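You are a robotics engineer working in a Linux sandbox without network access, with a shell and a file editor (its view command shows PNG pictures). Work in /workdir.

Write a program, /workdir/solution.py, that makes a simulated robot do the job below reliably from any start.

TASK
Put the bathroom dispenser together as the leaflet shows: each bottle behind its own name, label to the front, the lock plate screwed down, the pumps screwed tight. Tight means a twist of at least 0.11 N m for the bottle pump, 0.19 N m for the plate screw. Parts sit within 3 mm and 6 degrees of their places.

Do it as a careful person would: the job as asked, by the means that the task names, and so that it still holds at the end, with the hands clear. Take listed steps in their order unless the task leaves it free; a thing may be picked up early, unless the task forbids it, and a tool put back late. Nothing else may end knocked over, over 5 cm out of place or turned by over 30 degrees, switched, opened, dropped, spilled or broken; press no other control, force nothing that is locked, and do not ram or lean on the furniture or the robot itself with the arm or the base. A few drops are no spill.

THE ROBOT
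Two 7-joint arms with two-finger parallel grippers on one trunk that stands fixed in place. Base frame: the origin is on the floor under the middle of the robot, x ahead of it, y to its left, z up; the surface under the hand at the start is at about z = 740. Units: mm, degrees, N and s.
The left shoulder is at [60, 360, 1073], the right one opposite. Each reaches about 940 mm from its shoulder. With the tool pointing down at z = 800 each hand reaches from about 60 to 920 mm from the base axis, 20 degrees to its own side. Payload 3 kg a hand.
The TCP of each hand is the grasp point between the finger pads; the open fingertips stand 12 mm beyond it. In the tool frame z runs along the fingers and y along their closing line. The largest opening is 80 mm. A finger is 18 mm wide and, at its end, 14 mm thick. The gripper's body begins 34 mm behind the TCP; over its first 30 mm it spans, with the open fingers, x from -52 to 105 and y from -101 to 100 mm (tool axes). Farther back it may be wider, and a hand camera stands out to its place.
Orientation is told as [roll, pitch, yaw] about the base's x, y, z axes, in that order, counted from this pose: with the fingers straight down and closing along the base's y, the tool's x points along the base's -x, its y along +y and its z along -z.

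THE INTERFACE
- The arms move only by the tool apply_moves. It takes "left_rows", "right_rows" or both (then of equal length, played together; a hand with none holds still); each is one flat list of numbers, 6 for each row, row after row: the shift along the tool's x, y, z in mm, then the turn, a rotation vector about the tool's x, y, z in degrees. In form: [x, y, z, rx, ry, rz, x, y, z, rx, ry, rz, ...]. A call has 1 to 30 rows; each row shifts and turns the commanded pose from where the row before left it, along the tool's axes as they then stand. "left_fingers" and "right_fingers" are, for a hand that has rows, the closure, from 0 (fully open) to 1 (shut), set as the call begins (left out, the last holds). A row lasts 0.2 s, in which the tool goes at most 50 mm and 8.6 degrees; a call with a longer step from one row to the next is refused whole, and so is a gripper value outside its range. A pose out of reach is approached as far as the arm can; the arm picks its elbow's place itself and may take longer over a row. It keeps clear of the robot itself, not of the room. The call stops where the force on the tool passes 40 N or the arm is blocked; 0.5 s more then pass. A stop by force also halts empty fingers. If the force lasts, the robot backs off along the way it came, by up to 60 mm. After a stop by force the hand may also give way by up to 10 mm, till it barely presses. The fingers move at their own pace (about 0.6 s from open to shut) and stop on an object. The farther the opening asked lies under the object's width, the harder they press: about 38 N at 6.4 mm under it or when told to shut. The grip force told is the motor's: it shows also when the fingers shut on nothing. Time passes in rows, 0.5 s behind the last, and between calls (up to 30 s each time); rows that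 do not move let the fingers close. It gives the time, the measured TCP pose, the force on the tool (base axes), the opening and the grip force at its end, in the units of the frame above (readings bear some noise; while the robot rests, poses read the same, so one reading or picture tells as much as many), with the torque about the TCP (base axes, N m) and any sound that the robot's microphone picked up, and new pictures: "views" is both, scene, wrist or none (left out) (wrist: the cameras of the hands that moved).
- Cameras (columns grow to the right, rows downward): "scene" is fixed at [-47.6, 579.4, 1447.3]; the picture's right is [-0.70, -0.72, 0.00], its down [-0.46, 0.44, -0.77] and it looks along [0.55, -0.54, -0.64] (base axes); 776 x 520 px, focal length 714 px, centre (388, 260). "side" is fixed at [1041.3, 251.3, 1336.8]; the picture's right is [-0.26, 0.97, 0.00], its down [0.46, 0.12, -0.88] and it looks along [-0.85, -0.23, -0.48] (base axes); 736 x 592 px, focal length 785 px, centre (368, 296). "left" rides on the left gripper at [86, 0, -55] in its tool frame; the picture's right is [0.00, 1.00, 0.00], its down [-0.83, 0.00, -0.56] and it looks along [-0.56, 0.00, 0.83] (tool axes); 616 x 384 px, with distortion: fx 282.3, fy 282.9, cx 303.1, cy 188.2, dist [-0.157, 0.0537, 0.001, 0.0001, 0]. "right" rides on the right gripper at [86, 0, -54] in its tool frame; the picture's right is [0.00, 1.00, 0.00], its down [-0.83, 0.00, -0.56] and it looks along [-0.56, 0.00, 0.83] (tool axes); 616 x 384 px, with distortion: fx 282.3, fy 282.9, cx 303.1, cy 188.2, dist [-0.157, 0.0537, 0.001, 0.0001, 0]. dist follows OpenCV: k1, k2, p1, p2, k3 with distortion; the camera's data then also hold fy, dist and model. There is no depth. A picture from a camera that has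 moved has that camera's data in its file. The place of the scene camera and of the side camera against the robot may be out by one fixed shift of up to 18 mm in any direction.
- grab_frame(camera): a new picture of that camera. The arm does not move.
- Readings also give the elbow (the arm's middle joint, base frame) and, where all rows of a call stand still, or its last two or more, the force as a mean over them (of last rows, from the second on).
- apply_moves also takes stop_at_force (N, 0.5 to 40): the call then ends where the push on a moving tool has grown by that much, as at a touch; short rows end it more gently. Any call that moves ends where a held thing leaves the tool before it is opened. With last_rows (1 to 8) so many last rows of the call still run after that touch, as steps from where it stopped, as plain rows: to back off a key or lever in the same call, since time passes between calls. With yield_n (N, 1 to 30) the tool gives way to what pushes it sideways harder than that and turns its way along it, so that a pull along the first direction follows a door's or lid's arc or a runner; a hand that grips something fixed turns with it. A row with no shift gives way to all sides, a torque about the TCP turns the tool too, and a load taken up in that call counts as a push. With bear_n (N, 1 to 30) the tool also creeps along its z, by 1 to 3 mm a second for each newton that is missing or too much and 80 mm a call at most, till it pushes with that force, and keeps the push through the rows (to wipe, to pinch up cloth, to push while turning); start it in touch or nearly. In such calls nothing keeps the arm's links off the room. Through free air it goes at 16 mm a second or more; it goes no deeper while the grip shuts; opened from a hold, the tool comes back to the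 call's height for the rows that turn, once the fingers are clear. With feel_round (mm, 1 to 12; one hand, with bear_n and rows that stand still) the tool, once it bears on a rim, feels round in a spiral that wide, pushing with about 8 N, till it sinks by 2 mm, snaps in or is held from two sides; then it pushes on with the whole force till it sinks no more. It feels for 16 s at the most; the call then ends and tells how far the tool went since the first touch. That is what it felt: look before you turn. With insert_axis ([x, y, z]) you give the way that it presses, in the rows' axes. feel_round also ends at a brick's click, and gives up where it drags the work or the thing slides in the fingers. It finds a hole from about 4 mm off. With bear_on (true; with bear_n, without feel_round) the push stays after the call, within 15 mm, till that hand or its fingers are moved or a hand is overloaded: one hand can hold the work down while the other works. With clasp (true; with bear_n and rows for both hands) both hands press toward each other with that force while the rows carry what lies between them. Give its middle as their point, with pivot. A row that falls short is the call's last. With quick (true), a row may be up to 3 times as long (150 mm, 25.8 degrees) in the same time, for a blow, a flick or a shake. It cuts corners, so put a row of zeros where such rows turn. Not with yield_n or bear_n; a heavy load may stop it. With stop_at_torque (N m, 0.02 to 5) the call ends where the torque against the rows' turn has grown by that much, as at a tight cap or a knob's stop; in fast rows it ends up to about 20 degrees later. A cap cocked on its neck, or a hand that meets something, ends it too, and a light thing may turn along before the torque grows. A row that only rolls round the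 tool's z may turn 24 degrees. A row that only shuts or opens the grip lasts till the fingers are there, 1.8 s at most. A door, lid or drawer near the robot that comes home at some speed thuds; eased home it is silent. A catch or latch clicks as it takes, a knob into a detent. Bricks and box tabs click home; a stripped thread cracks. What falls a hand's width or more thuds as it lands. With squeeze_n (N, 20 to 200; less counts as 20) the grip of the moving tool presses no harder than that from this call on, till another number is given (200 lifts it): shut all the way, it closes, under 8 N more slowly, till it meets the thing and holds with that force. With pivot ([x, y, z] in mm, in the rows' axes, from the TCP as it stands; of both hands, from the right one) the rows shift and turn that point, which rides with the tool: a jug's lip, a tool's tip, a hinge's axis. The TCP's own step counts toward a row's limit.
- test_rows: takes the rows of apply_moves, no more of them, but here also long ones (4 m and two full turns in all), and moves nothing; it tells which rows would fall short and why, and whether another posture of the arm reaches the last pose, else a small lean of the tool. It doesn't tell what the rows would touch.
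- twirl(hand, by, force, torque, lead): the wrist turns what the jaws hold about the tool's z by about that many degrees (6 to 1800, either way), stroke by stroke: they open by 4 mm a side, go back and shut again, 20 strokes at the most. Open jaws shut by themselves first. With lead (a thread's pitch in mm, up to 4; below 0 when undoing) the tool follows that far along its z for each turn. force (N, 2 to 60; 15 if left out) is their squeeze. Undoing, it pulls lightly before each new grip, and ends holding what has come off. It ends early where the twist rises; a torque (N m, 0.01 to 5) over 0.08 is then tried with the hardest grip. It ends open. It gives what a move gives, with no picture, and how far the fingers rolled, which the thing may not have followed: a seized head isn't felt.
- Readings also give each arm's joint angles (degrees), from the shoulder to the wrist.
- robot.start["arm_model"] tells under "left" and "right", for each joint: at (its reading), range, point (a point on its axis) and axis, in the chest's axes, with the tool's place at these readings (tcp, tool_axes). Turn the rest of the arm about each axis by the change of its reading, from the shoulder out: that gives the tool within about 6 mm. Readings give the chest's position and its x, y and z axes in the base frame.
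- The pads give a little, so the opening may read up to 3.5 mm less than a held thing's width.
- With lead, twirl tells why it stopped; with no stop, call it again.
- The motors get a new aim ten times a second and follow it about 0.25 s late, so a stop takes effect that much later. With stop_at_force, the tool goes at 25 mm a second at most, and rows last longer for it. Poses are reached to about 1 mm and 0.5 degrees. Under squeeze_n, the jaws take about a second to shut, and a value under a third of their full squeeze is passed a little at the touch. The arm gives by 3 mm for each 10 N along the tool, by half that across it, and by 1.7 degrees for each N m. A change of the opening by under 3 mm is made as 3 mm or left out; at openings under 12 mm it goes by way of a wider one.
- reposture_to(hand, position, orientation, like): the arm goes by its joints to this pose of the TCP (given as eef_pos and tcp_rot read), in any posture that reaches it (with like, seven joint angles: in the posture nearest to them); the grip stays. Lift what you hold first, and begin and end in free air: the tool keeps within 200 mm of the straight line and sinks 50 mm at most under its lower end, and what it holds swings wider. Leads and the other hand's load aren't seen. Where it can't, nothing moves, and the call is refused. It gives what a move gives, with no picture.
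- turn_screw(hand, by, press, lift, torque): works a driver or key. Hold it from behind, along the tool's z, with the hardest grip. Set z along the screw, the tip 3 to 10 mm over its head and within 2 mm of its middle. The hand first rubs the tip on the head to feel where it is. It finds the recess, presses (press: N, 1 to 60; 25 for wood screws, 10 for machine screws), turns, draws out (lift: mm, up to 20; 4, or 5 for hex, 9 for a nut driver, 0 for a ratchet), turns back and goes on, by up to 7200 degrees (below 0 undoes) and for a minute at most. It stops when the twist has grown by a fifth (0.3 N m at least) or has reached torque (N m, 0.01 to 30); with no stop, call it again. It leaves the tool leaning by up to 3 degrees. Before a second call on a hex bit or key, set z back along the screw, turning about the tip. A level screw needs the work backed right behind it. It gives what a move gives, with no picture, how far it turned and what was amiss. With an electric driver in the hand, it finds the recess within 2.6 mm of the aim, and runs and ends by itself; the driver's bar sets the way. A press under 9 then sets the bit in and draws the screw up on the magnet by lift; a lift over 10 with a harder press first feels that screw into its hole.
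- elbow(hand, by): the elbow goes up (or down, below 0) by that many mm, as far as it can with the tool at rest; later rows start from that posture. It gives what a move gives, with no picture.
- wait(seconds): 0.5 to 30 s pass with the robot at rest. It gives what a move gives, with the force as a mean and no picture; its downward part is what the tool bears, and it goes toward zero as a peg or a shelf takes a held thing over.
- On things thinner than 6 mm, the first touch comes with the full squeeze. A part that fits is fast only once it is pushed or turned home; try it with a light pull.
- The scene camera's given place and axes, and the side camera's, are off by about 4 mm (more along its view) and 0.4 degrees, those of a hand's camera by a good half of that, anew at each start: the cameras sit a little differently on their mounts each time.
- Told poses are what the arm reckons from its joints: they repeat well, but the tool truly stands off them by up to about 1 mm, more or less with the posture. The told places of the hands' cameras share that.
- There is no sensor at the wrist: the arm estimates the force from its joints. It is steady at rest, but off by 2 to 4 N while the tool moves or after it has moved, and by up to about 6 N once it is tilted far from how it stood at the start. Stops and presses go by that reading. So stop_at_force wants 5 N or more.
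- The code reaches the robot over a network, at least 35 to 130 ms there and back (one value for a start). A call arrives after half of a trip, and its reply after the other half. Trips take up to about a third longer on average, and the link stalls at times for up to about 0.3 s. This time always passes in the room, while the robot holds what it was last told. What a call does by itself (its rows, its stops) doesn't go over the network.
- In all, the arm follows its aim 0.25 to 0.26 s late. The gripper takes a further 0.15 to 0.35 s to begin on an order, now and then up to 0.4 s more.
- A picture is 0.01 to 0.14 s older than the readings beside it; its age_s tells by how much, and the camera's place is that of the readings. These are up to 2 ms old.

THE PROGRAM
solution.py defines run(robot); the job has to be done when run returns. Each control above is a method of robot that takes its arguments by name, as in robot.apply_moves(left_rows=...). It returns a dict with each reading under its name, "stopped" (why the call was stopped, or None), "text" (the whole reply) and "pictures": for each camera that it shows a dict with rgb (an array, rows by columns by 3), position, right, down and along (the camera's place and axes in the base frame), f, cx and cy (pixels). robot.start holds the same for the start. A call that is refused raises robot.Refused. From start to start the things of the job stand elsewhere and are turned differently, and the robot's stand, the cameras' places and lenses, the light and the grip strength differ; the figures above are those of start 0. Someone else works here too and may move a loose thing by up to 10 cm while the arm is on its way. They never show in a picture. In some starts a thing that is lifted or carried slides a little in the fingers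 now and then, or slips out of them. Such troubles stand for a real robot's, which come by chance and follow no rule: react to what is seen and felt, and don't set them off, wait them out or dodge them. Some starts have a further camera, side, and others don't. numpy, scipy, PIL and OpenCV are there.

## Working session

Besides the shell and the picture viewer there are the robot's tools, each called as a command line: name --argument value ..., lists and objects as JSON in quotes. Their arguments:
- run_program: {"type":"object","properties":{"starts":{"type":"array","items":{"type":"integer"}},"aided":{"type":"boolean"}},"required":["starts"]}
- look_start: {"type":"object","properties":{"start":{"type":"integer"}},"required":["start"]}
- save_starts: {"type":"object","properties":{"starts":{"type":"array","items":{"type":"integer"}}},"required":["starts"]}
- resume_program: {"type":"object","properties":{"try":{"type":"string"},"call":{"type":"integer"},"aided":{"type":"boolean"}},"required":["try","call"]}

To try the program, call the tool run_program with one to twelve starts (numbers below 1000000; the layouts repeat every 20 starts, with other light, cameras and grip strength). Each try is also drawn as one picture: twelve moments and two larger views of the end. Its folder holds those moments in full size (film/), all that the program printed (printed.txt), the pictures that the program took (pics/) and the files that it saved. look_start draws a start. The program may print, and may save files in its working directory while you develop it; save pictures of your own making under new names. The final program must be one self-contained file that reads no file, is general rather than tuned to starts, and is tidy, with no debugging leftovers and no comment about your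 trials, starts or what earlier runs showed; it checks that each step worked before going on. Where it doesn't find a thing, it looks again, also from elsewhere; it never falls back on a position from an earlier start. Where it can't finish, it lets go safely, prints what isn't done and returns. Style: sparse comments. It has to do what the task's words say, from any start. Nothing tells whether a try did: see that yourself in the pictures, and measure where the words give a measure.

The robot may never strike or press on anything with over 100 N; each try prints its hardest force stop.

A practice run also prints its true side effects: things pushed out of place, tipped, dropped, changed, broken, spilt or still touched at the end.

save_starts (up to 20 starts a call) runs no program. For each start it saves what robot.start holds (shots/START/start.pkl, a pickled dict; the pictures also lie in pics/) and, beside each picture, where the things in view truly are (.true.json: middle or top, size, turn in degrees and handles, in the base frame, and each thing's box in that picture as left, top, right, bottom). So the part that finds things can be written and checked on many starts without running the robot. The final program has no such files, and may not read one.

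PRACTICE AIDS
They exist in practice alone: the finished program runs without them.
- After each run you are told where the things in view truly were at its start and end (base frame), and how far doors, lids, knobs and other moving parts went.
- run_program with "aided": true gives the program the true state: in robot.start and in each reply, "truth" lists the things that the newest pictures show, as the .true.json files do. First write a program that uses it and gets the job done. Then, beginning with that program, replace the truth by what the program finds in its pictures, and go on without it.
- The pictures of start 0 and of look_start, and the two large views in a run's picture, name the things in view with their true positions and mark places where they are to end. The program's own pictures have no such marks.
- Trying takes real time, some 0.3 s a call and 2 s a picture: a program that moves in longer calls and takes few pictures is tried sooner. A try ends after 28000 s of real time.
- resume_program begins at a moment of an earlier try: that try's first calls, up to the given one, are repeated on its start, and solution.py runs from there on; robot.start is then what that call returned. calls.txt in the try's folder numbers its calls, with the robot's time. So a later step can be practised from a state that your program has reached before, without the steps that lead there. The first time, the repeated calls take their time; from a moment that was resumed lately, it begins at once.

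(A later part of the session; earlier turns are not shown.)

```bash
cd /workdir; cat dev/src/c_shapes.py
```

```text
# ---------------------------------------------------------------- shapes

class Solid:
    """A convex piece of a thing. Its tone tells whether it is lighter (1) or darker (-1) than what is round it."""

    def __init__(self, corners, colour=None, tone=0, outlined=True):
        self.corners, self.colour, self.tone, self.outlined = np.array(corners, float), colour, tone, outlined
        planes = np.unique(ConvexHull(self.corners).equations.round(4), axis=0)
        self.normals, self.offsets = planes[:, :3], planes[:, 3]

    def distance(self, points):
        return (points @ self.normals.T + self.offsets).max(-1)

    def crossed(self, origin, points, far=1.0, grow=0.0):
        """Whether the rays from the origin to the points (times `far`) pass through it."""
        height = self.normals @ origin + self.offsets - grow
        slope = (points - origin) @ self.normals.T
        t = -height / np.where(np.abs(slope) < 1e-9, 1e-9, slope)
        enter, leave = np.where(slope < -1e-9, t, -np.inf).max(1), np.where(slope > -1e-9, t, np.inf).min(1)
        return np.maximum(enter, 0) < np.minimum(leave, far)

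    def surface(self, spacing):
        low, high = self.corners.min(0), self.corners.max(0)
        points = lattice(*[np.linspace(a, b, int((b - a) / spacing) + 2) for a, b in zip(low, high)])
        points = points[np.abs(self.distance(points)) < 0.6 * spacing]
        heights = points @ self.normals.T + self.offsets
        points = points - heights.max(1)[:, None] * self.normals[heights.argmax(1)]
        return np.vstack([self.corners, points[self.distance(points) < 0.5]])


def block(xs, ys, zs, *look, **options):
    return Solid(lattice(xs, ys, zs), *look, **options)


def rod(profile, *look, at=(0, 0), **options):
    """A solid of revolution along z from (z, radius) pairs."""
    return Solid(np.vstack([ring((*at, z), r) for z, r in profile]), *look, **options)


# How a thing can rest: its tilt, the height of its origin, the yaws that look different.
Stance = namedtuple("Stance", "tilt height yaws")
# The tool's pose in the thing's frame, the opening on the way there, the width then held.
Grasp = namedtuple("Grasp", "pose opening width cost", defaults=[0.0])
# A grasp across a lying thing: where along its axis, how high over the board, and how the hand may lean along it.
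Side = namedtuple("Side", "station height opening width leans", defaults=[(0,)])
# How far a thing may be off its expected pose: three shifts, three turns.
FLAT = vec(20, 20, 0, 0, 0, 20)
ROUND = vec(20, 20, 0, 0, 0, 0)
LYING = vec(20, 20, 1, 0, 2, 20)
FIRM = vec(0.7, 0.2, 0.3, 0.1, 0.3, 0.3)
SLID = vec(3, 0.2, 3, 0.2, 4, 0.3)
IN_OTHER_HAND = vec(4, 3, 4, 0.5, 4, 0.5)


class Model:
    """Solids, rims (closed lines with the tone inside them) and spots (colour, weight, points)."""

    def __init__(self, solids, rims=(), spots=(), stances=(), grasps=(), sides=(), squeeze=40, spacing=6.0,
                 standing=FLAT, lying=LYING, in_hand=(SLID,)):
        self.solids, self.rims, self.spots, self.stances = solids, rims, spots, stances
        self.grasps, self.sides, self.squeeze, self.spacing = grasps, sides, squeeze, spacing
        self.standing, self.lying, self.in_hand = standing, lying, in_hand
        self.corners = np.vstack([solid.corners for solid in solids])

    @cached_property
    def cloud(self):
        return np.vstack([solid.surface(self.spacing) for solid in self.solids])


class Thing:
    """A model at a pose. The pose is kept in the frame of the hand or thing that carries it, if any."""

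    def __init__(self, model, pose, name="", found=True, carrier=None):
        self.model, self.local, self.name, self.found, self.carrier = model, pose, name, found, carrier
        self.match = 0.0

    @property
    def pose(self):
        return compose(self.carrier.pose, self.local) if self.carrier else self.local

    @pose.setter
    def pose(self, pose):
        self.local = compose(inverse(self.carrier.pose), pose) if self.carrier else pose

    def pass_to(self, carrier):
        pose, self.carrier = self.pose, carrier
        self.pose = pose

    @property
    def held(self):
        return isinstance(self.carrier, Arm)

    @property
    def crosswise(self):
        return self.held and abs(self.local[1][2, 2]) < 0.7

    def rides_on(self, other):
        return isinstance(self.carrier, Thing) and (self.carrier is other or self.carrier.rides_on(other))

    @property
    def p(self):
        return self.pose[0]

    @property
    def R(self):
        return self.pose[1]

    @property
    def yaw(self):
        return heading(self.R[:, 0])

    @property
    def lies(self):
        return abs(self.R[2, 2]) < 0.7

    @property
    def middle(self):
        return carry(self.pose, (self.model.corners.min(0) + self.model.corners.max(0)) / 2)

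    @property
    def corners(self):
        return carry(self.pose, self.model.corners)

    @property
    def marks(self):
        """A few points all over it."""
        cloud = self.model.cloud
        return carry(self.pose, cloud[np.linspace(0, len(cloud) - 1, 40).astype(int)])

    def at(self, *local):
        return carry(self.pose, vec(*local))

    def seat(self, *local, yaw=0.0):
        """A place on it, which moves with it."""
        return Thing(None, upright(local, yaw), carrier=self)

    def contains(self, points, depth):
        local = carry(inverse(self.pose), points)
        return any(solid.distance(local).min() < -depth for solid in self.model.solids)

    def hides(self, origin, points, grow=0.0):
        back = inverse(self.pose)
        origin, points = carry(back, origin), carry(back, points)
        return np.any([solid.crossed(origin, points, grow=grow) for solid in self.model.solids], axis=0)


def rectangle(half_x, half_y, z):
    return vec((1, 1, 0), (-1, 1, 0), (-1, -1, 0), (1, -1, 0)) * (half_x, half_y, 0) + Z * z


def border(half_x, half_y, z, n=(5, 12)):
    return np.vstack([lattice(np.linspace(-half_x, half_x, n[0]), (-half_y, half_y), z),
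                      lattice((-half_x, half_x), np.linspace(-half_y, half_y, n[1]), z)])


def from_above(points, yaws, opening, width):
    """Grasps in the order of their points and yaws, the earlier ones preferred."""
    return [Grasp((vec(*p), pointing(yaw)), opening, width, i + 0.3 * (j // 2))
            for i, p in enumerate(points) for j, yaw in enumerate(yaws)]


FINGERTIP = 12.0
PALM = Solid(np.vstack([lattice((-19, 19), (-102, 102), (-110, -39)), lattice((-18, 18), (-97, 97), -34),
                        ring((0, 0, -97), 32, 8)]))
HAND_BODY = [block((-53, -19), (-16, 16), (-81, -45)), block((75, 108), (-13, 13), (-83, -47)),
             Solid(np.vstack([lattice(20, (-8, 8), (-102, -86)), lattice(80, (-8, 8), (-78, -62))])),
             rod([(-300, 62), (-150, 62), (-108, 46)]), block((-25, 25), (-88, 0), (-155, -108))]


@lru_cache(None)
def gripper(opening, whole=True):
    solids, inner = [], opening / 2
    for side in (1, -1):
        solids.append(block((-9.5, 9.5), (side * inner, side * (inner + 14.5)), (-8, FINGERTIP)))
        solids.append(Solid(np.vstack([lattice((-10, 10), (side * inner, side * (inner + 15)), -4),
                                       lattice((-11, 11), (side * (inner + 6), side * (inner + 29)), -34)])))
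    return Model(solids + [PALM] + HAND_BODY * whole, spacing=10.0)


STEEL = 2
LEVEL = np.eye(3)
TABLE_HEIGHT, BOARD_THICKNESS = 740.0, 10.0
STANDS = ((-70, -205), (-30, -295), (60, -225))
STAND_HEIGHT = 110.0
SCREW_HOLES = ((-100, 85), (-100, 145))
BLOCK_HEIGHT = 16.0
REST_HEIGHT = 12.0
POCKETS = (70.0, 0.0, -70.0)
POCKET_FLOOR, POCKET_RIM = 12.0, 38.0
POSTS = (122.0, -122.0)
POST_HEIGHT = 122.0
PLATE_THICKNESS = 5.0
BOTTLE_HEIGHT = 134.0

FIXTURES = Model(
    [rod([(0, 12), (STAND_HEIGHT, 12)], "grey", at=at) for at in STANDS]
    + [block((-112, -88), (73, 157), (0, BLOCK_HEIGHT), "wood")]
    + [block((-45, 5), (y - 5, y + 5), (0, REST_HEIGHT), "wood", outlined=False) for y in (-90, 90)], spacing=4.0)

BOARD = Model(
    FIXTURES.solids + [block((-140, 140), (-340, 340), (-BOARD_THICKNESS, 0), "board")],
    spots=[("wood", 1.0, border(132, 332, 0)), ("wood", -1.0, border(152, 352, 0))],
    stances=[Stance(LEVEL, 0, range(-32, 33, 4))])

LEAFLET = Model([Solid(np.vstack([lattice((152, 162), (-300, 300), -10), lattice((280, 290), (-300, 300), 260)]))],
                spacing=14.0)

HOLDER = Model(
    [block((-42, 42), (-136.3, 136.3), (4, 10.5), "dark", -1)]
    + [block((-30, 30), (y - 30, y + 30), (10.5, POCKET_RIM), "dark", -1, outlined=False) for y in POCKETS]
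    + [rod([(10.5, 8), (POST_HEIGHT, 8)], "grey", at=(0, y), outlined=False) for y in POSTS],
    rims=[(ring((0, y, POST_HEIGHT), 8.2), 1) for y in POSTS],
    spots=[("dark", 1.0, border(36, 130, 11)), ("dark", -1.0, border(50, 144, 4))],
    stances=[Stance(LEVEL, 0, range(-90, 90, 3))])
POST_TOP = Model([rod([(-2, 8), (0, 8)], outlined=False)], rims=[(ring((0, 0, 0), 8.2), 1), (ring((0, 0, 0), 2.7, 12), -1)])
NAME_TAG = lattice(-30, np.arange(-22, 23, 2), (16, 19, 22, 25))

PLATE = Model(
    [block((-22, 22), (-134, 134), (0, PLATE_THICKNESS), "light", outlined=False)],
    rims=[(rectangle(22, 134, PLATE_THICKNESS), 1)]
    + [(ring((0, y, PLATE_THICKNESS), 13), -1) for y in POCKETS]
    + [(ring((0, y, PLATE_THICKNESS), 2.75, 12), -1) for y in POSTS],
    spots=[("light", 1.0, border(18, 130, 6)), ("light", -0.6, border(28, 140, 6)),
           ("light", -0.4, np.vstack([ring((0, y, 6), 7, 4) for y in POCKETS]))],
    stances=[Stance(LEVEL, height, range(-90, 90, 3)) for height in (REST_HEIGHT, 0)],
    grasps=from_above([(0, 0, 10), (0, 0, 12.7)], (90, -90), 60, 44), in_hand=(FIRM, SLID))
HOLE = Model([rod([(-1, 5), (0, 5)], outlined=False)], rims=[(ring((0, 0, 0), 2.9, 16), -1)])


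def bottle_model(colour):
    walls = [lattice((-a, a), (-b, b), (2.5, 107)) for a, b in ((24.8, 23), (23, 24.8))]
    body = np.vstack(walls + [rectangle(23, 23, z) for z in (0, 109)])
    return Model(
        [Solid(body, colour), rod([(109, 12.3), (BOTTLE_HEIGHT, 12.3)], colour)],
        rims=[(ring((0, 0, BOTTLE_HEIGHT), 8.9), -1)],
        spots=[(colour, 0.6, border(20, 20, 102, (3, 3))), (colour, 0.4, border(20, 20, 24, (3, 3))),
               (colour, -0.4, border(32, 32, 102, (4, 4))), (colour, -0.4, border(32, 32, 24, (4, 4)))],
        stances=[Stance(LEVEL, 0, range(0, 90, 6)), Stance(spin(Y * 90), 25, range(0, 360, 6))],
        grasps=from_above([(0, 0, 104)], (90, -90, 0, 180), 66, 50), sides=[Side(z, 25, 66, 50) for z in (55, 40, 25)])


BOTTLES = {name: bottle_model(colour)
           for name, colour in (("shampoo", "orange"), ("shower gel", "green"), ("lotion", "light"))}
MOUTH = Model([rod([(-2, 12.3), (0, 12.3)], outlined=False)], rims=[(ring((0, 0, 0), 8.9), -1)])
SIDES = (0, 90, 180, 270)
LABEL = lattice(-25, np.arange(-17, 18), np.arange(43, 86)).reshape(35, 43, 3)

# A pump's origin is where its collar is gripped, and its nozzle points along -x.
PUMP_STANDING, PUMP_LOOSE, PUMP_TIGHT = 3.0, 9.5, 3.0
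PUMP_TUBE = 108.0
PUMP_PITCH, PUMP_TURNS = 3.0, 2
NOZZLE = Model([block((-29.5, -10), (-3.5, 3.5), (21, 28))])
PUMP = Model(
    [rod([(17, 10.5), (27.7, 10.5), (29, 9)], "dark", -1), rod([(3, 5), (17, 5)], "grey", outlined=False),
     rod([(-16, 16.5), (2, 16.5), (3, 15.3)], "dark", -1), rod([(-36, 7.25), (-16, 7.25)], "light", 1),
     rod([(-PUMP_TUBE, 2.75), (-36, 2.75)], "light", 1), block((-29.5, 0), (-3.5, 3.5), (21, 28), "dark", -1)],
    spots=[("dark", 0.4, lattice((-12, 0, 12), 0, (-12, -2))), ("grey", 0.3, lattice((-6, 6), 0, (20, 26))),
           ("dark", 0.2, lattice((-19, -22, -25, -28), 0, 24.5)), ("grey", 0.6, lattice(0, 0, np.arange(-104, -20, 8))),
           ("grey", -0.4, lattice((-9, 9), 0, np.arange(-104, -40, 16))), ("dark", -0.5, lattice((-24, 24), 0, (-12, -2)))],
    stances=[Stance(spin(Y * 90) @ spin(Z * roll), 16.5, range(0, 360, 3)) for roll in (115, -115)],
    grasps=from_above([(0, 0, 0)], (0, 180, 20, 200, -20, 160), 50, 33)
    + [Grasp((0 * Z, spin(Y * lean) @ pointing(yaw)), 50, 33, lean / 8) for lean in (15, 25) for yaw in (0, 180)],
    sides=[Side(-32, 15, 28, 14.5), Side(-55, 14, 20, 5.5), Side(-75, 14, 20, 5.5)],
    squeeze=30, spacing=4.0, standing=ROUND, lying=LYING + vec(0, 0, 0, 10, 0, 0), in_hand=(FIRM, SLID))

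# A screw's origin is the top of its head.
SCREW_LENGTH, SCREW_HEAD, SCREW_LOOSE = 16.0, 4.0, 9.0
SCREW_PITCH = 0.8
SCREW = Model(
    [rod([(-SCREW_HEAD, 4.5), (-0.6, 4.5), (0, 4)], "steel"),
     rod([(-SCREW_LENGTH, 1.6), (1 - SCREW_LENGTH, 2.3), (-SCREW_HEAD, 2.3)], "steel", STEEL)],
    rims=[(ring((0, 0, 0), 4.3), STEEL)],
    spots=[("steel", 0.5, lattice(0, (-3, 0, 3), -2)), ("steel", 0.5, lattice(0, 0, (-6, -10, -14))),
           ("steel", -0.5, lattice(0, (-6, 6), (-10, -14))),
           ("steel", -0.5, vec((0, 0, 4), (0, 8, -2), (0, -8, -2), (0, 0, -20)))],
    stances=[Stance(spin(Y * 78), 5.2, range(0, 360, 12))],
    grasps=from_above([(0, 0, 8.7)], [yaw + half for yaw in range(0, 180, 30) for half in (0, 180)], 20, 9),
    sides=[Side(3.5, 12.6, 20, 9)], squeeze=30, spacing=2.0, standing=ROUND, in_hand=(vec(2, 0.2, 0.3, 0, 0, 0), SLID))

# The driver's origin is the end of its handle, which is a little flatter along x.
DRIVER_TIP = vec(0, 0, 204)
DRIVER = Model(
    [Solid(rod(profile).corners * (0.94, 1, 1), *look) for profile, *look in (
        ([(0, 9), (4, 14.3), (11, 16.5), (17.5, 16.7)], "yellow"), ([(17.5, 16.7), (48, 16.5), (78, 13)], "dark", -1),
        ([(78, 13), (96, 13.5), (102, 10.5), (105.5, 7.5)], "yellow"))]
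    + [rod([(105.5, 2.7), (197.5, 2.7), (DRIVER_TIP[2], 0.3)], "grey")],
    spots=[("yellow", 0.4, lattice(0, (-8, 0, 8), (6, 13))), ("yellow", 0.4, lattice(0, (-6, 0, 6), (86, 98))),
           ("dark", 0.4, lattice(0, (-8, 8), (32, 50, 68))), ("grey", 0.3, lattice(0, 0, np.arange(115, 200, 12))),
           ("dark", -0.3, lattice(0, (-24, 24), (32, 50, 68)))],
    stances=[Stance(spin(Y * 92.8), 16.8, range(0, 360, 3))],
    grasps=[Grasp((Z * 26, spin(Z * roll)), 56, 30) for roll in (90, 270)],
    sides=[Side(92, 15.5, 50, 27, (0, 20, -20))], squeeze=60, spacing=4.0)
BIT = Model([rod([(-40, 2.7), (-10.5, 2.7)], tone=-1), rod([(-10.5, 2.7), (-6.5, 2.7), (-0.5, 0.3)], tone=-1)])
```

```bash
cd /workdir; cat dev/src/e_hands.py
```

```text
# ---------------------------------------------------------------- hands in the scene

ACROSS = 270.0


class Scene:
    """The things on the board, as last seen."""

    def __init__(self):
        self.floor = TABLE_HEIGHT + BOARD_THICKNESS
        self.board = Thing(BOARD, upright((470, 0, self.floor)), "board", False)
        self.things = []
        self.fixtures = self.add(FIXTURES, "stands", self.board)
        self.leaflet = self.add(LEAFLET, "leaflet", self.board)

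    def add(self, model, name, carrier=None):
        self.things.append(Thing(model, upright((0, 0, 0)), name, False, carrier))
        return self.things[-1]

    def resting(self, *but):
        return [thing for thing in self.things if thing.found and not thing.held and thing not in but]

    @property
    def ceiling(self):
        tops = [thing.corners[:, 2].max() for thing in self.resting(self.leaflet)]
        return max([self.floor + POCKET_FLOOR + BOTTLE_HEIGHT, *tops]) + 22

    def obstacles(self, *but):
        return Obstacles(self.resting(*but), self.floor)

    def grasps(self, thing):
        if not thing.lies:
            return thing.model.grasps
        back, along = inverse(thing.pose), spin(Z * heading(thing.R[:, 2]))
        return [Grasp(compose(back, (at_height(thing.at(0, 0, side.station), self.floor + side.height),
                                     along @ spin(Y * lean) @ pointing(half))), side.opening, side.width, i + abs(lean) / 20)
                for i, side in enumerate(thing.model.sides) for lean in side.leans for half in (0, 180)]

    def refit(self, thing, views):
        """Fits a thing in the ways that it can have moved where it is, with no more play than it needs."""
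        plays, frame = [thing.model.standing], LEVEL
        if thing.held:
            plays = thing.model.in_hand if views[0].lens is thing.carrier.lens else [IN_OTHER_HAND]
            frame = thing.carrier.pose[1]
        elif thing.lies:
            plays, frame = [thing.model.lying], spin(Z * heading(thing.R[:, 2]))
        start, best = thing.pose, None
        for play in plays:
            thing.pose = start
            match = fit(thing, views, self.resting(), play, frame)
            if best is None or match > best[0] + 0.1:
                best = match, thing.pose
        thing.match, thing.pose = best
        return thing.match

    def shows(self, thing, views):
        """Whether the views show a thing about where it should be. If so, its pose is refined."""
        before = thing.pose
        if self.refit(thing, views) < GOOD_MATCH:
            thing.pose = before
        return thing.match >= GOOD_MATCH


class Obstacles:
    FAR = 30.0

    def __init__(self, things, floor):
        self.cloud = np.vstack([np.zeros((0, 3))] + [carry(thing.pose, thing.model.cloud) for thing in things])
        self.floor = floor

    def clearance(self, model, pose):
        """The gap round a model at a pose."""
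        local = carry(inverse(pose), self.cloud)
        gap = min(self.FAR, carry(pose, model.corners)[:, 2].min() - self.floor)
        for solid in model.solids:
            near = np.all((local > solid.corners.min(0) - gap) & (local < solid.corners.max(0) + gap), axis=1)
            gap = solid.distance(local[near]).min(initial=gap)
            if gap < 0:
                break
        return gap


class Hand(Arm):
    """An arm with its camera and its load, which keeps clear of the scene."""

    def __init__(self, link, name, scene):
        super().__init__(link, name)
        self.scene, self.other = scene, None
        self.lens = Lens(link.now["pictures"][name], self.pose)
        self.load, self.grasp = None, None

    @property
    def body(self):
        return Thing(gripper(round(self.width)), self.pose)

    def parts(self, tool):
        """The hand and its load with the tool at a pose."""
        load = [Thing(self.load.model, compose(tool, self.load.local))] if self.load else []
        return [Thing(gripper(round(self.width)), tool), *load]

    def above(self, pose, extra=0.0):
        """The pose, raised till hand and load are over everything on the board."""
        lowest = min(part.corners[:, 2].min() for part in self.parts(pose))
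        return raised(pose, max(0, self.scene.ceiling + extra - lowest))

    def reach(self, pose, opening=None):
        """Up, across and down to a pose. The way across rises where it nears the leaflet."""
        leaflet = Obstacles([self.scene.leaflet] * self.scene.leaflet.found, self.scene.floor)
        for extra in range(0, 161, 20):
            start, goal = self.above(self.aim, extra), self.above(pose, extra)
            way = self.path(start, goal, self.read("joint angles")[6], 40, 20)[0]
            parts = [part for tool in way for part in self.parts(tool)]
            if all(part.corners[:, 2].min() > self.scene.ceiling - 8 and leaflet.clearance(part.model, part.pose) > 8
                   for part in parts):
                break
        goals = [start] * (norm(start[0] - self.aim[0]) > 2) + [goal] + [pose] * (norm(goal[0] - pose[0]) > 0.1)
        if opening is not None and abs(opening - self.width) > 3:
            self.go(*goals[:1])
            self.go(*goals[1:] or goals, opening=opening)
        else:
            self.go(*goals)
        self.feel_load()

    def park(self):
        """Makes room for the other hand. A load stays over the board."""
        if self.load:
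            spot = np.maximum(self.scene.board.at(-30, self.side * 250, 0), (420, -np.inf, 0))
            pose = self.above((spot, self.aim[1]))
        else:
            pose = vec(400, self.side * 540, 1090), pointing(0)
        if norm(pose[0] - self.aim[0]) > 15:
            self.reach(pose, None if self.load else 80)

    def ease(self, poses, grasps, obstacles):
        """What it costs to come down to each pose, open for its grasp; infinite where that can't be done."""
        tops = [(at_height(p, max(p[2] + 30, self.scene.ceiling + 110)), R) for p, R in poses]
        rooms = self.room(poses + tops).reshape(2, -1).min(0)
        costs = []
        for (p, R), grasp, room in zip(poses, grasps, rooms):
            gap = Obstacles.FAR if room > 3 and self.side * p[1] > -ACROSS else 0
            for height in (4, 15, 35, 70):
                if gap > 2:
                    gap = min(gap, obstacles.clearance(gripper(grasp.opening), (p + Z * height, R)))
            far = ramp(-self.side * p[1], 0, ACROSS)
            costs.append(far + 1.5 * ramp(-room, -18, -3) + 3 * ramp(-gap, -8, -2) if gap > 2 else np.inf)
        return np.array(costs)

    # looking

    def in_the_way(self, tool):
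        moving = {self.other.body: self.other.pose}
        if self.other.load:
            moving[self.other.load] = self.other.load.pose
        if self.load:
            moving[self.load] = compose(tool, self.load.local)
        return moving

    def view(self):
        self.play([STILL], views="wrist")
        return View(self.link.now["pictures"][self.name], self.lens, self.pose, self.width, self.in_the_way(self.pose))

    def viewpoint(self, at, distance, yaw, pitch=0.0, aside=0.0):
        R = pointing(yaw, pitch)
        ray = R @ spin(Y * -25) @ spin(X * aside) @ Z
        p = at - ray * distance - R @ self.lens.mount[0]
        return p + ray * (self.above((p, R))[0][2] - p[2]) / ray[2], R

    def look_at(self, points, subject=None, unlike=(), facing=None, distances=(200, 290), pitches=(0, 18, -14)):
        """A view of the points, from the nearest place that shows most of them from a new side."""
        centre, others = points.mean(0), self.scene.resting()
        leans = [(0, 0), (0, 30), (0, -30)] if self.load else [(pitch, 0) for pitch in pitches]
        poses = [self.viewpoint(centre, distance, yaw, *lean)
                 for distance in distances for yaw in range(0, 360, 30) for lean in leans]
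        leaflet = Obstacles([self.scene.leaflet] * self.scene.leaflet.found, self.scene.floor)
        here, wrist = self.aim[0], self.read("joint angles")[6]
        options = []
        for pose, room in zip(poses, self.room(poses)):
            if room > 8 and self.side * pose[0][1] > -ACROSS:
                sight = Sight(self.lens, pose, self.width, self.in_the_way(pose))
                side = unit(sight.eye[0] - centre)
                cost = norm(pose[0] - here) / 3000 + abs(self.wrist_angle(*pose) - wrist) / 2000
                cost += norm(sight.eye[0] - centre) / 1000 + ramp(-room, -28, -8) / 4
                cost += max([ramp(side @ unit(view.eye[0] - centre), 0.7, 1) / 2 for view in unlike], default=0)
                cost += 0 if facing is None else ramp(-side @ facing, -0.55, -0.2)
                options.append((cost, sight))
        best, chosen = np.inf, None
        for cost, sight in sorted(options, key=lambda option: option[0]):
            if cost < best and all(leaflet.clearance(part.model, part.pose) > 20 for part in self.parts(sight.hand.pose)):
                cost += 1 - sight.sees(points, others, subject).mean()
                if cost < best:
                    best, chosen = cost, sight.hand.pose
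        if chosen is None:
            raise Trouble(f"the {self.name} hand can't look there")
        self.reach(chosen)
        return self.view()

    def check(self, thing, view=None):
        """Refines a thing's pose from where the hand is, if it shows from there."""
        view = view or self.view()
        in_view = view.sees(thing.marks, self.scene.resting(), thing).mean() > 0.3
        if in_view and not self.scene.shows(thing, [view]):
            raise Trouble(f"the {thing.name} is not where it was")

    # handling

    def feel_load(self):
        if self.load and self.width < 0.5 * self.grasp.width:
            thing = self.load
            self.leave(None)
            thing.found = False
            raise Trouble(f"the {thing.name} slipped out of the fingers")

    def find_load(self):
        """Finds the load again where it has slid in the fingers."""
        thing, views = self.load, [self.view()]
        (p, R), best = thing.local, (self.scene.refit(thing, views), thing.local)
        for x, z, tilt in itertools.product((0, -6, 6), (0, -6, 6, 12), (0, -8, 8, -16, 16, -26, 26)):
            if best[0] < SURE_MATCH:
                thing.local = spin(Y * tilt) @ p + (x, 0, z), spin(Y * tilt) @ R
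                match = fit(thing, views, self.scene.resting(), SLID, self.pose[1])
                best = (match, thing.local) if match > best[0] + 0.05 else best
        thing.match, thing.local = best

    def retreat(self):
        """Leaves whatever it was at, into free air, in the usual posture."""
        self.play([STILL] * 3)
        if self.load and self.width < 0.5 * self.grasp.width:
            self.load.found = False
            self.leave(None)
        elif not self.load:
            self.grip(min(80, self.width + 18))
            meeting = self.other.load and norm(self.other.pose[0] - self.pose[0]) < 220
            self.play(self.rows([backed(self.aim, 100 if meeting else 20)], 8.0))
        self.play(self.rows([self.above(self.aim, 30)], 15.0))
        if abs(self.read("joint angles")[2] - self.seed(*self.aim)[2]) > 60:
            self.unwind(*self.above(self.aim, 100))

    def close_on(self, thing, grasp):
        wanted = compose(thing.pose, grasp.pose)[0]
        off = self.pose[1].T @ (wanted - self.pose[0])
        width = self.grip(0, thing.model.squeeze)
        if not grasp.width - 4.5 < width < grasp.width + 2:
            self.grip(grasp.opening)
            raise Trouble(f"the {thing.name} was not gripped well")
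        p, R = inverse(grasp.pose)
        thing.carrier, thing.local = self, (p + off * (1, 0, 1), R)
        self.load, self.grasp = thing, grasp

    def pick(self, thing, choice):
        def grasp():
            return self.scene.grasps(thing)[choice]

        def grip():
            return compose(thing.pose, grasp().pose)

        drop = thing.corners[:, 2].max() + 24 - grip()[0][2]
        self.reach(self.above(grip()), grasp().opening)
        self.check(thing)
        self.go(raised(grip(), drop))
        self.check(thing)
        self.settle(raised(grip(), drop))
        if self.sink(grip()) and self.pose[0][2] > grip()[0][2] + 1.5:
            raise Trouble(f"the fingers met something on their way to the {thing.name}")
        self.close_on(thing, grasp())
        self.shift(Z * 20, step=8.0)
        self.go(self.above(self.aim), step=30.0)
        self.feel_load()

    def holding_at(self, pose):
        """The tool's pose that puts the load at this pose."""
        return compose(pose, inverse(self.load.local))

    def easiest(self, seats):
        """The seat that the load is most easily put on."""
        poses = [self.holding_at(seat.pose) for seat in seats]
        costs = self.ease(poses, [self.grasp] * len(poses), self.scene.obstacles())
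        if not np.isfinite(costs.min()):
            raise Trouble(f"the {self.name} hand can't put the {self.load.name} in its place")
        return seats[np.argmin(costs + [norm(rotvec_of(R.T @ self.aim[1])) / 1000 for _, R in poses])]

    def hover(self, seat, height):
        """Brings the load over a seat, looking at the load and at what it is to go on."""
        self.other.park()
        self.reach(self.above(self.holding_at(seat.pose)))
        for _ in range(2):
            view = self.view()
            self.check(self.load, view)
            if seat.carrier in self.scene.things:
                self.check(seat.carrier, view)
            self.settle(raised(self.holding_at(seat.pose), height), self.load.local[0])

    def lower(self, pose, force=8.0):
        """Lowers the load till it rests. Returns how far it stays above the pose."""
        tool = self.holding_at(pose)
        if self.aim[0][2] < tool[0][2] + 16 or not self.sink(raised(tool, 4), force):
            self.sink(raised(tool, -3), force, 1.5)
        self.feel_load()
        return self.load.p[2] - pose[0][2]

    def lower_in(self, pose, slack=2.0):
        """Lowers the load into its place, feeling round for the opening where it stands on a rim."""
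        gap, before = self.lower(pose), np.inf
        while slack < gap < before - 2:
            self.play([STILL] * 2, bear_n=6, feel_round=3, insert_axis=(self.aim[1].T @ -Z).tolist())
            before, gap = gap, self.lower((at_height(self.load.p, pose[0][2]), self.load.R))
        if gap > slack:
            raise Trouble(f"the {self.load.name} stays {gap:.0f} mm above its place")

    def leave(self, onto):
        self.load.pass_to(onto)
        self.load = None

    def withdraw(self, opening):
        self.grip(opening)
        self.go(backed(self.aim, 20), step=8.0)
        self.go(self.above(self.aim))

    def put_in(self, seat, height, slack=2.0):
        self.hover(seat, height)
        self.lower_in(seat.pose, slack)
        self.leave(seat.carrier)
        self.withdraw(self.grasp.opening)
```

```bash
cd /workdir; cat dev/src/f_finder.py dev/src/d_vision.py
```

```text
# ---------------------------------------------------------------- finding things

class Finder:
    """Knows the parts of the job, and finds them with the hands' cameras."""

    def __init__(self, link):
        self.scene = scene = Scene()
        self.hands = self.right, self.left = Hand(link, "right", scene), Hand(link, "left", scene)
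        self.left.other, self.right.other = self.right, self.left
        self.board = scene.board
        self.holder, self.plate = scene.add(HOLDER, "holder"), scene.add(PLATE, "lock plate")
        self.driver = scene.add(DRIVER, "screwdriver")
        self.bottles = [scene.add(model, f"{name} bottle") for name, model in BOTTLES.items()]
        self.screws = [scene.add(SCREW, "screw") for _ in POSTS]
        self.pumps = [scene.add(PUMP, "pump") for _ in POCKETS]
        self.pocket, self.labelled = {}, set()

    def survey(self):
        for hand in self.hands:
            hand.park()
        self.find_board()
        for hand, zones in ((self.right, [(-220, self.pumps)]),
                            (self.left, [(230, self.bottles), (70, [self.driver, *self.screws])])):
            self.calibrate(hand)
            views = []
            for y, things in zones:
                centre = self.board.at(0, y, 0)
                views += self.scan(hand, centre)
                for thing in things:
                    thing.pose = upright(centre)
                    self.spot(thing, views, centre, (160, 190))
            for bottle in self.bottles:
                if bottle.found and not bottle.lies and self.scene.refit(bottle, views) > GOOD_MATCH:
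                    self.judge_label(bottle, views)
        self.read_tags()

    def overview(self, hand, at):
        hand.other.park()
        hand.reach(hand.viewpoint(at, 470, 0, 22))
        return hand.view()

    def find_board(self):
        for hand, y in ((self.right, -80), (self.left, 120), (self.right, -250), (self.left, -40)):
            centre = vec(480, y, self.scene.floor)
            views = [self.overview(hand, centre)]
            if self.spot(self.board, views, centre, (220, 260)):
                self.scene.fixtures.found = self.scene.leaflet.found = True
                if all(self.spot(thing, views, self.board.p, (150, 340)) for thing in (self.holder, self.plate)):
                    return
        raise Trouble("the board with the holder and the plate was not found")

    def calibrate(self, hand):
        """Corrects the camera's mount from views of the plate from opposite sides."""
        for _ in range(3):
            views = [self.overview(hand, self.plate.p)]
            if self.scene.refit(self.plate, views) < GOOD_MATCH / 2:
                self.spot(self.plate, views, self.board.p, (150, 340))
            for yaw in (0, -170 * hand.side):
                hand.reach(hand.viewpoint(self.plate.at(20, 0, 10), 240, yaw))
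                views.append(hand.view())
            height = self.plate.p[2]
            if fit(self.plate, views, self.scene.resting(), FLAT + vec(0, 0, 5, 0, 0, 0), LEVEL,
                   (8, 6, 4, 3, 2, 2, 2), hand.lens) > GOOD_MATCH:
                rise = (self.plate.p[2] - height) * (1 if hand is self.right else 0.5)
                self.plate.pose = at_height(self.plate.p, height), self.plate.R
                self.scene.floor += rise
                for thing in (self.board, *self.scene.things):
                    if not thing.carrier:
                        thing.pose = thing.p + Z * rise, thing.R
                for thing in (self.board, self.holder):
                    self.scene.refit(thing, views)
                return
            hand.lens.error = np.zeros(6)
        raise Trouble(f"the {hand.name} camera did not show the plate clearly")

    def read_tags(self):
        """Gives each bottle the pocket whose name tag has its colour."""
        tags = {y: carry(self.holder.pose, NAME_TAG + (-0.5, y, 0)) for y in POCKETS}
        hand = self.looker(self.holder.p)
        views = [hand.look_at(np.vstack(list(tags.values())), self.holder, facing=-self.holder.R[:, 0])]
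        share = {(bottle, y): share_of(bottle.model.solids[0].colour, tags[y], views).mean()
                 for bottle in self.bottles for y in POCKETS}
        order = max(itertools.permutations(POCKETS), key=lambda ys: sum(share[pair] for pair in zip(self.bottles, ys)))
        self.pocket = dict(zip(self.bottles, order))

    def looker(self, point):
        """The hand that is to look at a point. The other one makes room."""
        hand = min(self.hands, key=lambda h: norm(point - h.shoulder) + 250 * bool(h.load) + 0.2 * norm(point - h.aim[0]))
        hand.other.park()
        return hand

    def scan(self, hand, centre):
        area = centre + lattice(np.linspace(-120, 120, 5), np.linspace(-100, 100, 5), 15)
        views = []
        for _ in range(3):
            views.append(hand.look_at(area, unlike=views, distances=(280, 330)))
        return views

    def seats(self, thing):
        """The places made for a thing."""
        if thing in self.pumps:
            seats = [self.board.seat(*at, STAND_HEIGHT + PUMP_STANDING) for at in STANDS]
            return seats + [bottle.seat(0, 0, BOTTLE_HEIGHT + PUMP_LOOSE) for bottle in self.bottles
                            if bottle.carrier is self.holder]
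        if thing in self.screws:
            seats = [self.board.seat(*at, BLOCK_HEIGHT + SCREW_HEAD) for at in SCREW_HOLES]
            return seats + [self.plate.seat(0, y, PLATE_THICKNESS + SCREW_LOOSE) for y in POSTS if self.plate.carrier is self.holder]
        if thing in self.bottles:
            return [self.holder.seat(0, y, POCKET_FLOOR) for y in POCKETS]
        return [self.holder.seat(0, 0, POST_HEIGHT)] if thing is self.plate else []

    def spot(self, thing, views, centre, half=(160, 140)):
        """Searches the views for a thing: in its seats, and anywhere on the board. Returns whether it shows."""
        best = GOOD_MATCH, thing.carrier, thing.local
        thing.found = False
        self.labelled.discard(thing)
        others = [other for other in self.scene.resting() if not other.rides_on(thing)]
        seated = [(seat.carrier, seat.pose) for seat in self.seats(thing) if np.all(np.abs(seat.p - centre)[:2] < half)]
        ranked = zip(*[search(thing.model, stance, views, at_height(centre, self.scene.floor), half, others)
                       for stance in thing.model.stances])
        for guesses in [seated, *([(None, pose) for pose in poses] for poses in ranked)]:
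            for thing.carrier, pose in guesses:
                thing.pose = pose
                match = self.scene.refit(thing, views)
                taken = any(other.model is thing.model and norm(other.p - thing.p) < 9 for other in others)
                buried = not thing.carrier and any(other.contains(thing.marks, 3) for other in others)
                if match > best[0] and not taken and not buried:
                    best, thing.found = (match, thing.carrier, thing.local), True
            if best[0] > SURE_MATCH:
                break
        thing.match, thing.carrier, thing.local = best
        return thing.found

    def confirm(self, thing, hand=None):
        """Looks at a thing where it should be. Returns whether it is there."""
        hand = hand or self.looker(thing.p)
        return self.scene.shows(thing, [hand.look_at(thing.marks, thing)])

    def find(self, thing):
        if thing.found and self.confirm(thing):
            return
        thing.found = False
        zones = sorted((self.board.at(0, y, 0) for y in (-220, 0, 220)), key=lambda zone: norm(zone - thing.p))
        for centre in [at_height(thing.middle, self.scene.floor), *zones]:
            if self.spot(thing, self.scan(self.looker(centre), centre), centre) and self.confirm(thing):
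                return
        thing.found = False
        raise Trouble(f"the {thing.name} was not found")

    def read_nozzle(self, pump):
        """Looks down on a standing pump. Returns how far it is turned from where it was thought to point."""
        hand, views = self.looker(pump.p), []
        for _ in range(2):
            views.append(hand.look_at(ring(pump.at(0, 0, 25), 28), pump, views, distances=(180,), pitches=(12, 5)))
        if not self.scene.shows(pump, views):
            raise Trouble("the pump is not where it was")
        nozzles = [Thing(NOZZLE, (pump.p, spin(Z * yaw))) for yaw in range(0, 360, 4)]
        for nozzle in nozzles:
            fit(nozzle, views, (), vec(0, 0, 0, 0, 0, 2), reaches=(2, 2))
        before, pump.pose = pump.yaw, max(nozzles, key=lambda nozzle: nozzle.match).pose
        return wrap(pump.yaw - before)

    def faces(self, bottle, views):
        """For each side of a bottle that the views show, how much print it bears."""
        found = {}
        for yaw, view in itertools.product(SIDES, views):
            pose = compose(bottle.pose, upright((0, 0, 0), yaw))
            points = carry(pose, LABEL)
            few = points[::4, ::4].reshape(-1, 3)
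            facing = unit(few.mean(0) - view.eye[0]) @ pose[1][:, 0]
            if facing > 0.3 and view.sees(few, self.scene.resting(), bottle).mean() > 0.9:
                found[yaw] = max(found.get(yaw, 0), lettering(view, points))
        return found

    def judge_label(self, bottle, views):
        """Turns a bottle's frame so that the label is on its -x side, if the views tell. Returns the unseen sides."""
        faces = self.faces(bottle, views)
        unseen = [yaw for yaw in SIDES if yaw not in faces]
        printed = max(faces.values(), default=0) > PRINTED
        if printed or len(unseen) <= 1:
            yaw = max(faces, key=faces.get) if printed or not unseen else unseen[0]
            bottle.pose = compose(bottle.pose, upright((0, 0, 0), yaw))
            self.labelled.add(bottle)
        return unseen

    def look_at_side(self, bottle, yaw):
        pose = compose(bottle.pose, upright((0, 0, 0), yaw))
        points = carry(pose, LABEL[::6, ::6].reshape(-1, 3))
        return self.looker(bottle.p).look_at(points, bottle, facing=-pose[1][:, 0])

    def read_label(self, bottle):
        views, unseen = [], SIDES
        for yaw in sorted(SIDES, key=lambda yaw: abs(wrap(bottle.yaw + yaw - 180))):
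            if bottle not in self.labelled and yaw in unseen:
                views.append(self.look_at_side(bottle, yaw))
                unseen = self.judge_label(bottle, views)
        if bottle not in self.labelled:
            bottle.pose = compose(bottle.pose, upright((0, 0, 0), unseen[0]))
            self.labelled.add(bottle)


# ---------------------------------------------------------------- vision

# log(green / red) and log(blue / green), counted from the board's wood
HUES = {"wood": (0, 0), "shadow": (-0.08, -0.15), "plain": (0.21, 0.37), "table": (0.41, 0.28),
        "green": (0.66, 0.15), "orange": (-0.17, -0.42), "yellow": (0.15, -0.24)}
PAD_THICKNESS = 9.4
GOOD_MATCH, SURE_MATCH = 0.45, 0.75
PRINTED = 0.09


def ramp(value, low, high):
    return np.clip((value - low) / (high - low), 0, 1)


def sample(image, pixels):
    shape = pixels.shape[:-1]
    flat = np.float32(pixels).reshape(-1, 2)
    pad = np.vstack([flat, np.zeros((256 - len(flat) % 256, 2), np.float32)]).reshape(-1, 256, 2)
    values = cv2.remap(image, pad, None, cv2.INTER_LINEAR, borderMode=cv2.BORDER_REPLICATE)
    return values.reshape(-1, *image.shape[2:])[:len(flat)].reshape(shape + image.shape[2:])


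def camera_pose(picture):
    axes = np.column_stack([picture[k] for k in ("right", "down", "along")])
    return vec(*picture["position"]), Rotation.from_matrix(axes).as_matrix()


class Lens:
    """One hand's camera, with what is learned about it: the error of its mount, and how it sees the wood."""

    def __init__(self, picture, tool):
        self.mount = compose(inverse(tool), camera_pose(picture))
        self.focal, self.centre = vec(picture["f"], picture.get("fy", picture["f"])), vec(picture["cx"], picture["cy"])
        self.distortion = picture.get("dist", [0] * 5)
        self.size = vec(*picture["rgb"].shape[1::-1])
        self.error = np.zeros(6)
        self.wood = None

    def project(self, local):
        depth = np.maximum(local[..., 2], 0.4 * np.linalg.norm(local, axis=-1))
        x, y = local[..., 0] / depth, local[..., 1] / depth
        k1, k2, p1, p2, k3 = self.distortion
        r2 = x * x + y * y
        gain = 1 + r2 * (k1 + r2 * (k2 + r2 * k3))
        x, y = x * gain + 2 * p1 * x * y + p2 * (r2 + 2 * x * x), y * gain + p1 * (r2 + 2 * y * y) + 2 * p2 * x * y
        return np.stack([x, y], -1) * self.focal + self.centre


class Sight:
    """What a hand's camera takes in with the tool at a pose. `moving` maps things in the way to their poses."""

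    def __init__(self, lens, tool, opening, moving):
        self.lens, self.opening = lens, opening
        self.hand = Thing(gripper(round(opening), False), tool)
        self.moving = {thing: Thing(thing.model, pose) for thing, pose in moving.items()}

    @property
    def eye(self):
        return compose(compose(self.hand.pose, self.lens.mount), (self.lens.error[:3], spin(self.lens.error[3:])))

    def project(self, points):
        origin, axes = self.eye
        return self.lens.project((points - origin) @ axes)

    def framed(self, pixels, margin=3):
        return np.all((pixels > margin) & (pixels < self.lens.size - margin), axis=-1)

    def blinds(self, others, subject=None):
        moving = [copy for thing, copy in self.moving.items() if thing is not subject]
        return [self.hand, *moving, *(thing for thing in others if thing is not subject)]

    def sees(self, points, others=(), subject=None, grow=1.0):
        seen, origin = self.framed(self.project(points)), self.eye[0]
        for thing in self.blinds(others, subject):
            if seen.any():
                seen[seen] = ~thing.hides(origin, points[seen], grow)
        return seen


class View(Sight):
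    """A picture, with a map for each colour."""

    def __init__(self, picture, lens, tool, opening, moving):
        super().__init__(lens, (tool[0], camera_pose(picture)[1] @ lens.mount[1].T), opening, moving)
        smooth = cv2.GaussianBlur(np.float32(picture["rgb"]), (0, 0), 0.8) + 3
        red, green, blue = smooth.transpose(2, 0, 1)
        warm = (green > 0.6 * red) & (green < 0.88 * red) & (blue > 0.45 * green) & (blue < 0.78 * green) & (red > 50)
        if lens.wood is None or warm.mean() > 0.2:
            lens.wood = np.median(smooth[warm], axis=0) if warm.any() else vec(150, 115, 74)
        self.rgb = np.float32(smooth / lens.wood[1])
        logs = np.log(smooth / lens.wood)
        self.shade = np.float32(logs[..., 1])
        a, b = logs[..., 1] - logs[..., 0], logs[..., 2] - logs[..., 1]
        cost = np.stack([2 * (a - u) ** 2 + (b - v) ** 2 for u, v in HUES.values()]) / 0.04
        odds = np.exp(cost.min(0) - cost)
        black, hues = ramp(-self.shade, 1.1, 1.5), dict(zip(HUES, odds / odds.sum(0)))
        maps = {name: share * (1 - black) for name, share in hues.items()}
        maps["steel"] = hues["plain"] + hues["table"]
        maps["wood"] += maps.pop("shadow")
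        maps["dark"] = np.maximum(maps["plain"] * ramp(-self.shade, 0.0, 0.5), black)
        maps["light"] = maps["plain"] * ramp(self.shade, -0.3, 0.15)
        maps["grey"] = maps["plain"] + black
        self.maps = {name: np.float32(share) for name, share in maps.items()}

    def open_area(self, others):
        area = np.ones(self.shade.shape, np.uint8)
        for thing in self.blinds(others):
            for solid in thing.model.solids:
                corners = carry(thing.pose, solid.corners)
                pixels = self.project(np.vstack([corners, (corners + corners[::-1]) / 2]))
                if solid is not PALM and self.framed(pixels, -150).any():
                    cv2.fillConvexPoly(area, cv2.convexHull(np.int32(pixels)), 0)
        return np.float32(cv2.erode(area, np.ones((3, 3), np.uint8)))


def share_of(colour, points, views, others=(), subject=None):
    """The colour's share at those of the points that the views show."""
    shares = [sample(view.maps[colour], view.project(points))[view.sees(points, others, subject)] for view in views]
    return np.concatenate(shares)


def lettering(view, points):
    """How much dark print a grid of points shows."""
    patch = sample(view.shade, view.project(points))
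    return float(np.percentile(cv2.morphologyEx(patch, cv2.MORPH_BLACKHAT, np.ones((9, 9))), 92))


def search(model, stance, views, centre, half, others=(), best=3):
    """Slides the model's spots over the level plane through `centre`. Returns the likeliest poses."""
    spots = [(colour, weight / len(points), point)
             for colour, weight, points in model.spots for point in points @ stance.tilt.T]
    radius = max(norm(point[:2]) for _, _, point in spots)
    cell = float(np.clip(radius / 50, 1.5, 5))
    pad = int(radius / cell) + 2
    nx, ny = (int(h / cell) for h in half)
    grid = lattice(np.arange(-nx - pad, nx + pad + 1), np.arange(-ny - pad, ny + pad + 1), 0) * cell
    grid = grid.reshape(2 * (nx + pad) + 1, -1, 3) + centre + Z * stance.height
    areas = [view.open_area(others) for view in views]

    @lru_cache(None)
    def layer(colour, z):
        total, count = 0.03, 0.1
        for view, area in zip(views, areas):
            pixels = view.project(grid + Z * z)
            seen = sample(area, pixels) * view.framed(pixels)
            total, count = total + seen * sample(view.maps[colour], pixels), count + seen
        return np.float32(total / count)

    top = np.full((2 * nx + 1, 2 * ny + 1), -9, np.float32)
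    top_yaw = np.zeros_like(top)
    for yaw in stance.yaws:
        score, R = np.zeros_like(top), spin(Z * yaw)
        for colour, weight, point in spots:
            i, j = pad + np.rint((R @ point)[:2] / cell).astype(int)
            score += weight * layer(colour, 3 * round(point[2] / 3))[i:i + 2 * nx + 1, j:j + 2 * ny + 1]
        top_yaw[score > top] = yaw
        top = np.maximum(top, score)
    poses = []
    for _ in range(best):
        i, j = np.unravel_index(top.argmax(), top.shape)
        poses.append((grid[i + pad, j + pad], spin(Z * top_yaw[i, j]) @ stance.tilt))
        cv2.circle(top, (int(j), int(i)), 4, -9, -1)
    return poses


def outline(thing, view, others=()):
    """Visible points of a thing's edges in its own frame, their outward directions in the picture, their tones."""
    pose = thing.pose
    to_camera = compose(inverse(view.eye), pose)
    eye = inverse(to_camera)[0]
    loops = [(rim, tone, None) for rim, tone in thing.model.rims]
    for solid in thing.model.solids:
        local = carry(to_camera, solid.corners)
        if solid.outlined and local[:, 2].min() > 5:
            hull = cv2.convexHull(np.float32(1000 * local[:, :2] / local[:, 2:]), returnPoints=False)[:, 0]
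            loops.append((solid.corners[hull], solid.tone, solid))
    found = [(np.zeros((0, 3)), np.zeros((0, 2)), np.zeros(0))]
    for loop, tone, owner in loops:
        loop = np.vstack([loop, loop[:1]])
        pixels = view.lens.project(carry(to_camera, loop))
        run = np.concatenate([[0], np.cumsum(np.linalg.norm(np.diff(pixels, axis=0), axis=1))])
        n = int(np.clip(run[-1] / 3, 16, 150))
        marks = (np.arange(n) + 0.5) / n * run[-1]
        points, before, after = (np.column_stack([np.interp((marks + d) % run[-1], run, loop[:, k]) for k in range(3)])
                                 for d in (0, -1, 1))
        along = unit(view.lens.project(carry(to_camera, after)) - view.lens.project(carry(to_camera, before)) + 1e-9)
        turning = np.sign(np.sum(pixels[:-1, 0] * pixels[1:, 1] - pixels[1:, 0] * pixels[:-1, 1]))
        keep = np.ones(n, bool)
        for solid in thing.model.solids:
            if solid is not owner:
                alike = owner is not None and solid.colour == owner.colour
                keep &= ~solid.crossed(eye, points, far=9 if alike else 1, grow=0.6 if alike else -0.3)
        found.append((points[keep], turning * along[keep, ::-1] * (1, -1), np.full(keep.sum(), tone)))
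    points, outward, tones = (np.concatenate(column) for column in zip(*found))
    seen = view.sees(carry(pose, points), others, thing)
    return points[seen], outward[seen], tones[seen]


def seams(view):
    """The outline of the lines where the black pads meet the fingers."""
    y = view.opening / 2 + PAD_THICKNESS
    points = np.vstack([lattice(np.linspace(-7, 6, 16), (-y, y), -5), lattice(9, (-y, y), np.linspace(-3, 8, 16))])
    ahead = points + np.repeat([X, -Z], 32, axis=0)
    along = unit(view.project(carry(view.hand.pose, ahead)) - view.project(carry(view.hand.pose, points)))
    across = along[:, ::-1] * (1, -1)
    return points, across * np.sign(across[:, :1] * points[:, 1:2]), -np.ones(len(points))


def nearest_edges(view, pixels, outward, tones, reach):
    """For each outline point: how far off the likeliest edge lies, and how strong it is."""
    steps = np.arange(-reach - 1, reach + 1.01, 0.5)
    profiles = [sample(image, pixels[:, None] + steps[:, None] * outward[:, None]) for image in (view.rgb, view.maps["steel"])]
    drop, steel = (profile[:, :-2] - profile[:, 2:] for profile in profiles)
    contrast = np.linalg.norm(drop, axis=-1)
    strength = np.select([tones[:, None] == tone for tone in (1, -1, STEEL)],
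                         [1.3 * drop[..., 2], -0.8 * (drop[..., 0] + drop[..., 1]), steel + contrast / 4], contrast)
    left, middle, right = strength[:, :-2], strength[:, 1:-1], strength[:, 2:]
    peaks = np.where((middle >= left) & (middle >= right), np.maximum(middle, 0), 0)
    k = (np.sqrt(peaks) * np.exp(-0.5 * (steps[2:-2] / reach) ** 2)).argmax(1)
    rows = np.arange(len(k))
    left, middle, right = left[rows, k], middle[rows, k], right[rows, k]
    between = np.clip((right - left) / (2 * (2 * middle - left - right) + 1e-6), -0.5, 0.5)
    return steps[2:-2][k] + 0.5 * between, peaks[rows, k]


def fit(thing, views, others=(), play=FLAT, frame=LEVEL, reaches=(6, 4, 3, 2, 2), lens=None):
    """Moves a thing till its edges lie on those in the views. Returns how well they match, from 0 to 1.

    `play` is how far it may shift and turn along the frame's axes. With `lens`, that one's mount is corrected too.
    """
    p, R = thing.pose
    spread = np.concatenate([play, [2, 2, 4, 0.3, 0.3, 0.3] if lens else []])
    free = np.flatnonzero(spread)
    x = np.concatenate([np.zeros(6), lens.error if lens else []])

    def misses(x):
        thing.pose = p + frame @ x[:3], spin(frame @ x[3:6]) @ R
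        if lens:
            lens.error = x[6:].copy()
        return np.concatenate([((view.project(carry(owner.pose, points)) - edges) * outward).sum(1)
                               for owner, view, points, outward, edges in pairs])

    for reach in reaches:
        seen = [(thing, view, *outline(thing, view, others)) for view in views]
        count = sum(len(entry[2]) for entry in seen)
        if lens:
            seen += [(view.hand, view, *seams(view)) for view in views]
        pairs, weights = [], []
        for owner, view, points, outward, tones in seen:
            world = carry(owner.pose, points)
            near = 170 / np.linalg.norm(world - view.eye[0], axis=1, keepdims=True)
            pixels, zoom = view.project(world), np.clip(near, 1, 3 if owner is thing else 1)
            offset, strength = nearest_edges(view, pixels, outward * zoom, tones, reach)
            pairs.append((owner, view, points, outward / zoom, pixels + offset[:, None] * outward * zoom))
            weights.append(ramp(strength, 0.02, 0.10))
        weights, miss = np.concatenate(weights), misses(x)
        J = np.column_stack([(misses(x + 0.01 * np.eye(len(x))[k]) - miss) / 0.01 for k in free])
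        step, stiffness = np.zeros(len(free)), spread[free] ** -2.0
        for _ in range(6):
            w = weights / (1 + ((miss + J @ step) / (0.3 * reach)) ** 2)
            step = -np.linalg.solve(J.T * w @ J + np.diag(stiffness), J.T * w @ miss + stiffness * x[free])
        x[free] += step
        good = weights * (np.abs(misses(x)) < 1.2)
    colours = [share for colour, weight, points in thing.model.spots if weight > 0
               for share in share_of(colour, carry(thing.pose, points), views, others, thing)]
    thing.match = good[:count].sum() / max(count, 10) * ramp((sum(colours) + 0.3) / (len(colours) + 1), 0.08, 0.3)
    return thing.match


def centre_of(model, guess, view, name):
    """Where the round top of a post or a neck is."""
    top = Thing(model, upright(guess), name)
    if fit(top, [view], (), vec(4, 4, 0, 0, 0, 0)) < GOOD_MATCH:
        raise Trouble(f"the {name} does not show where it should")
    return top.p
```

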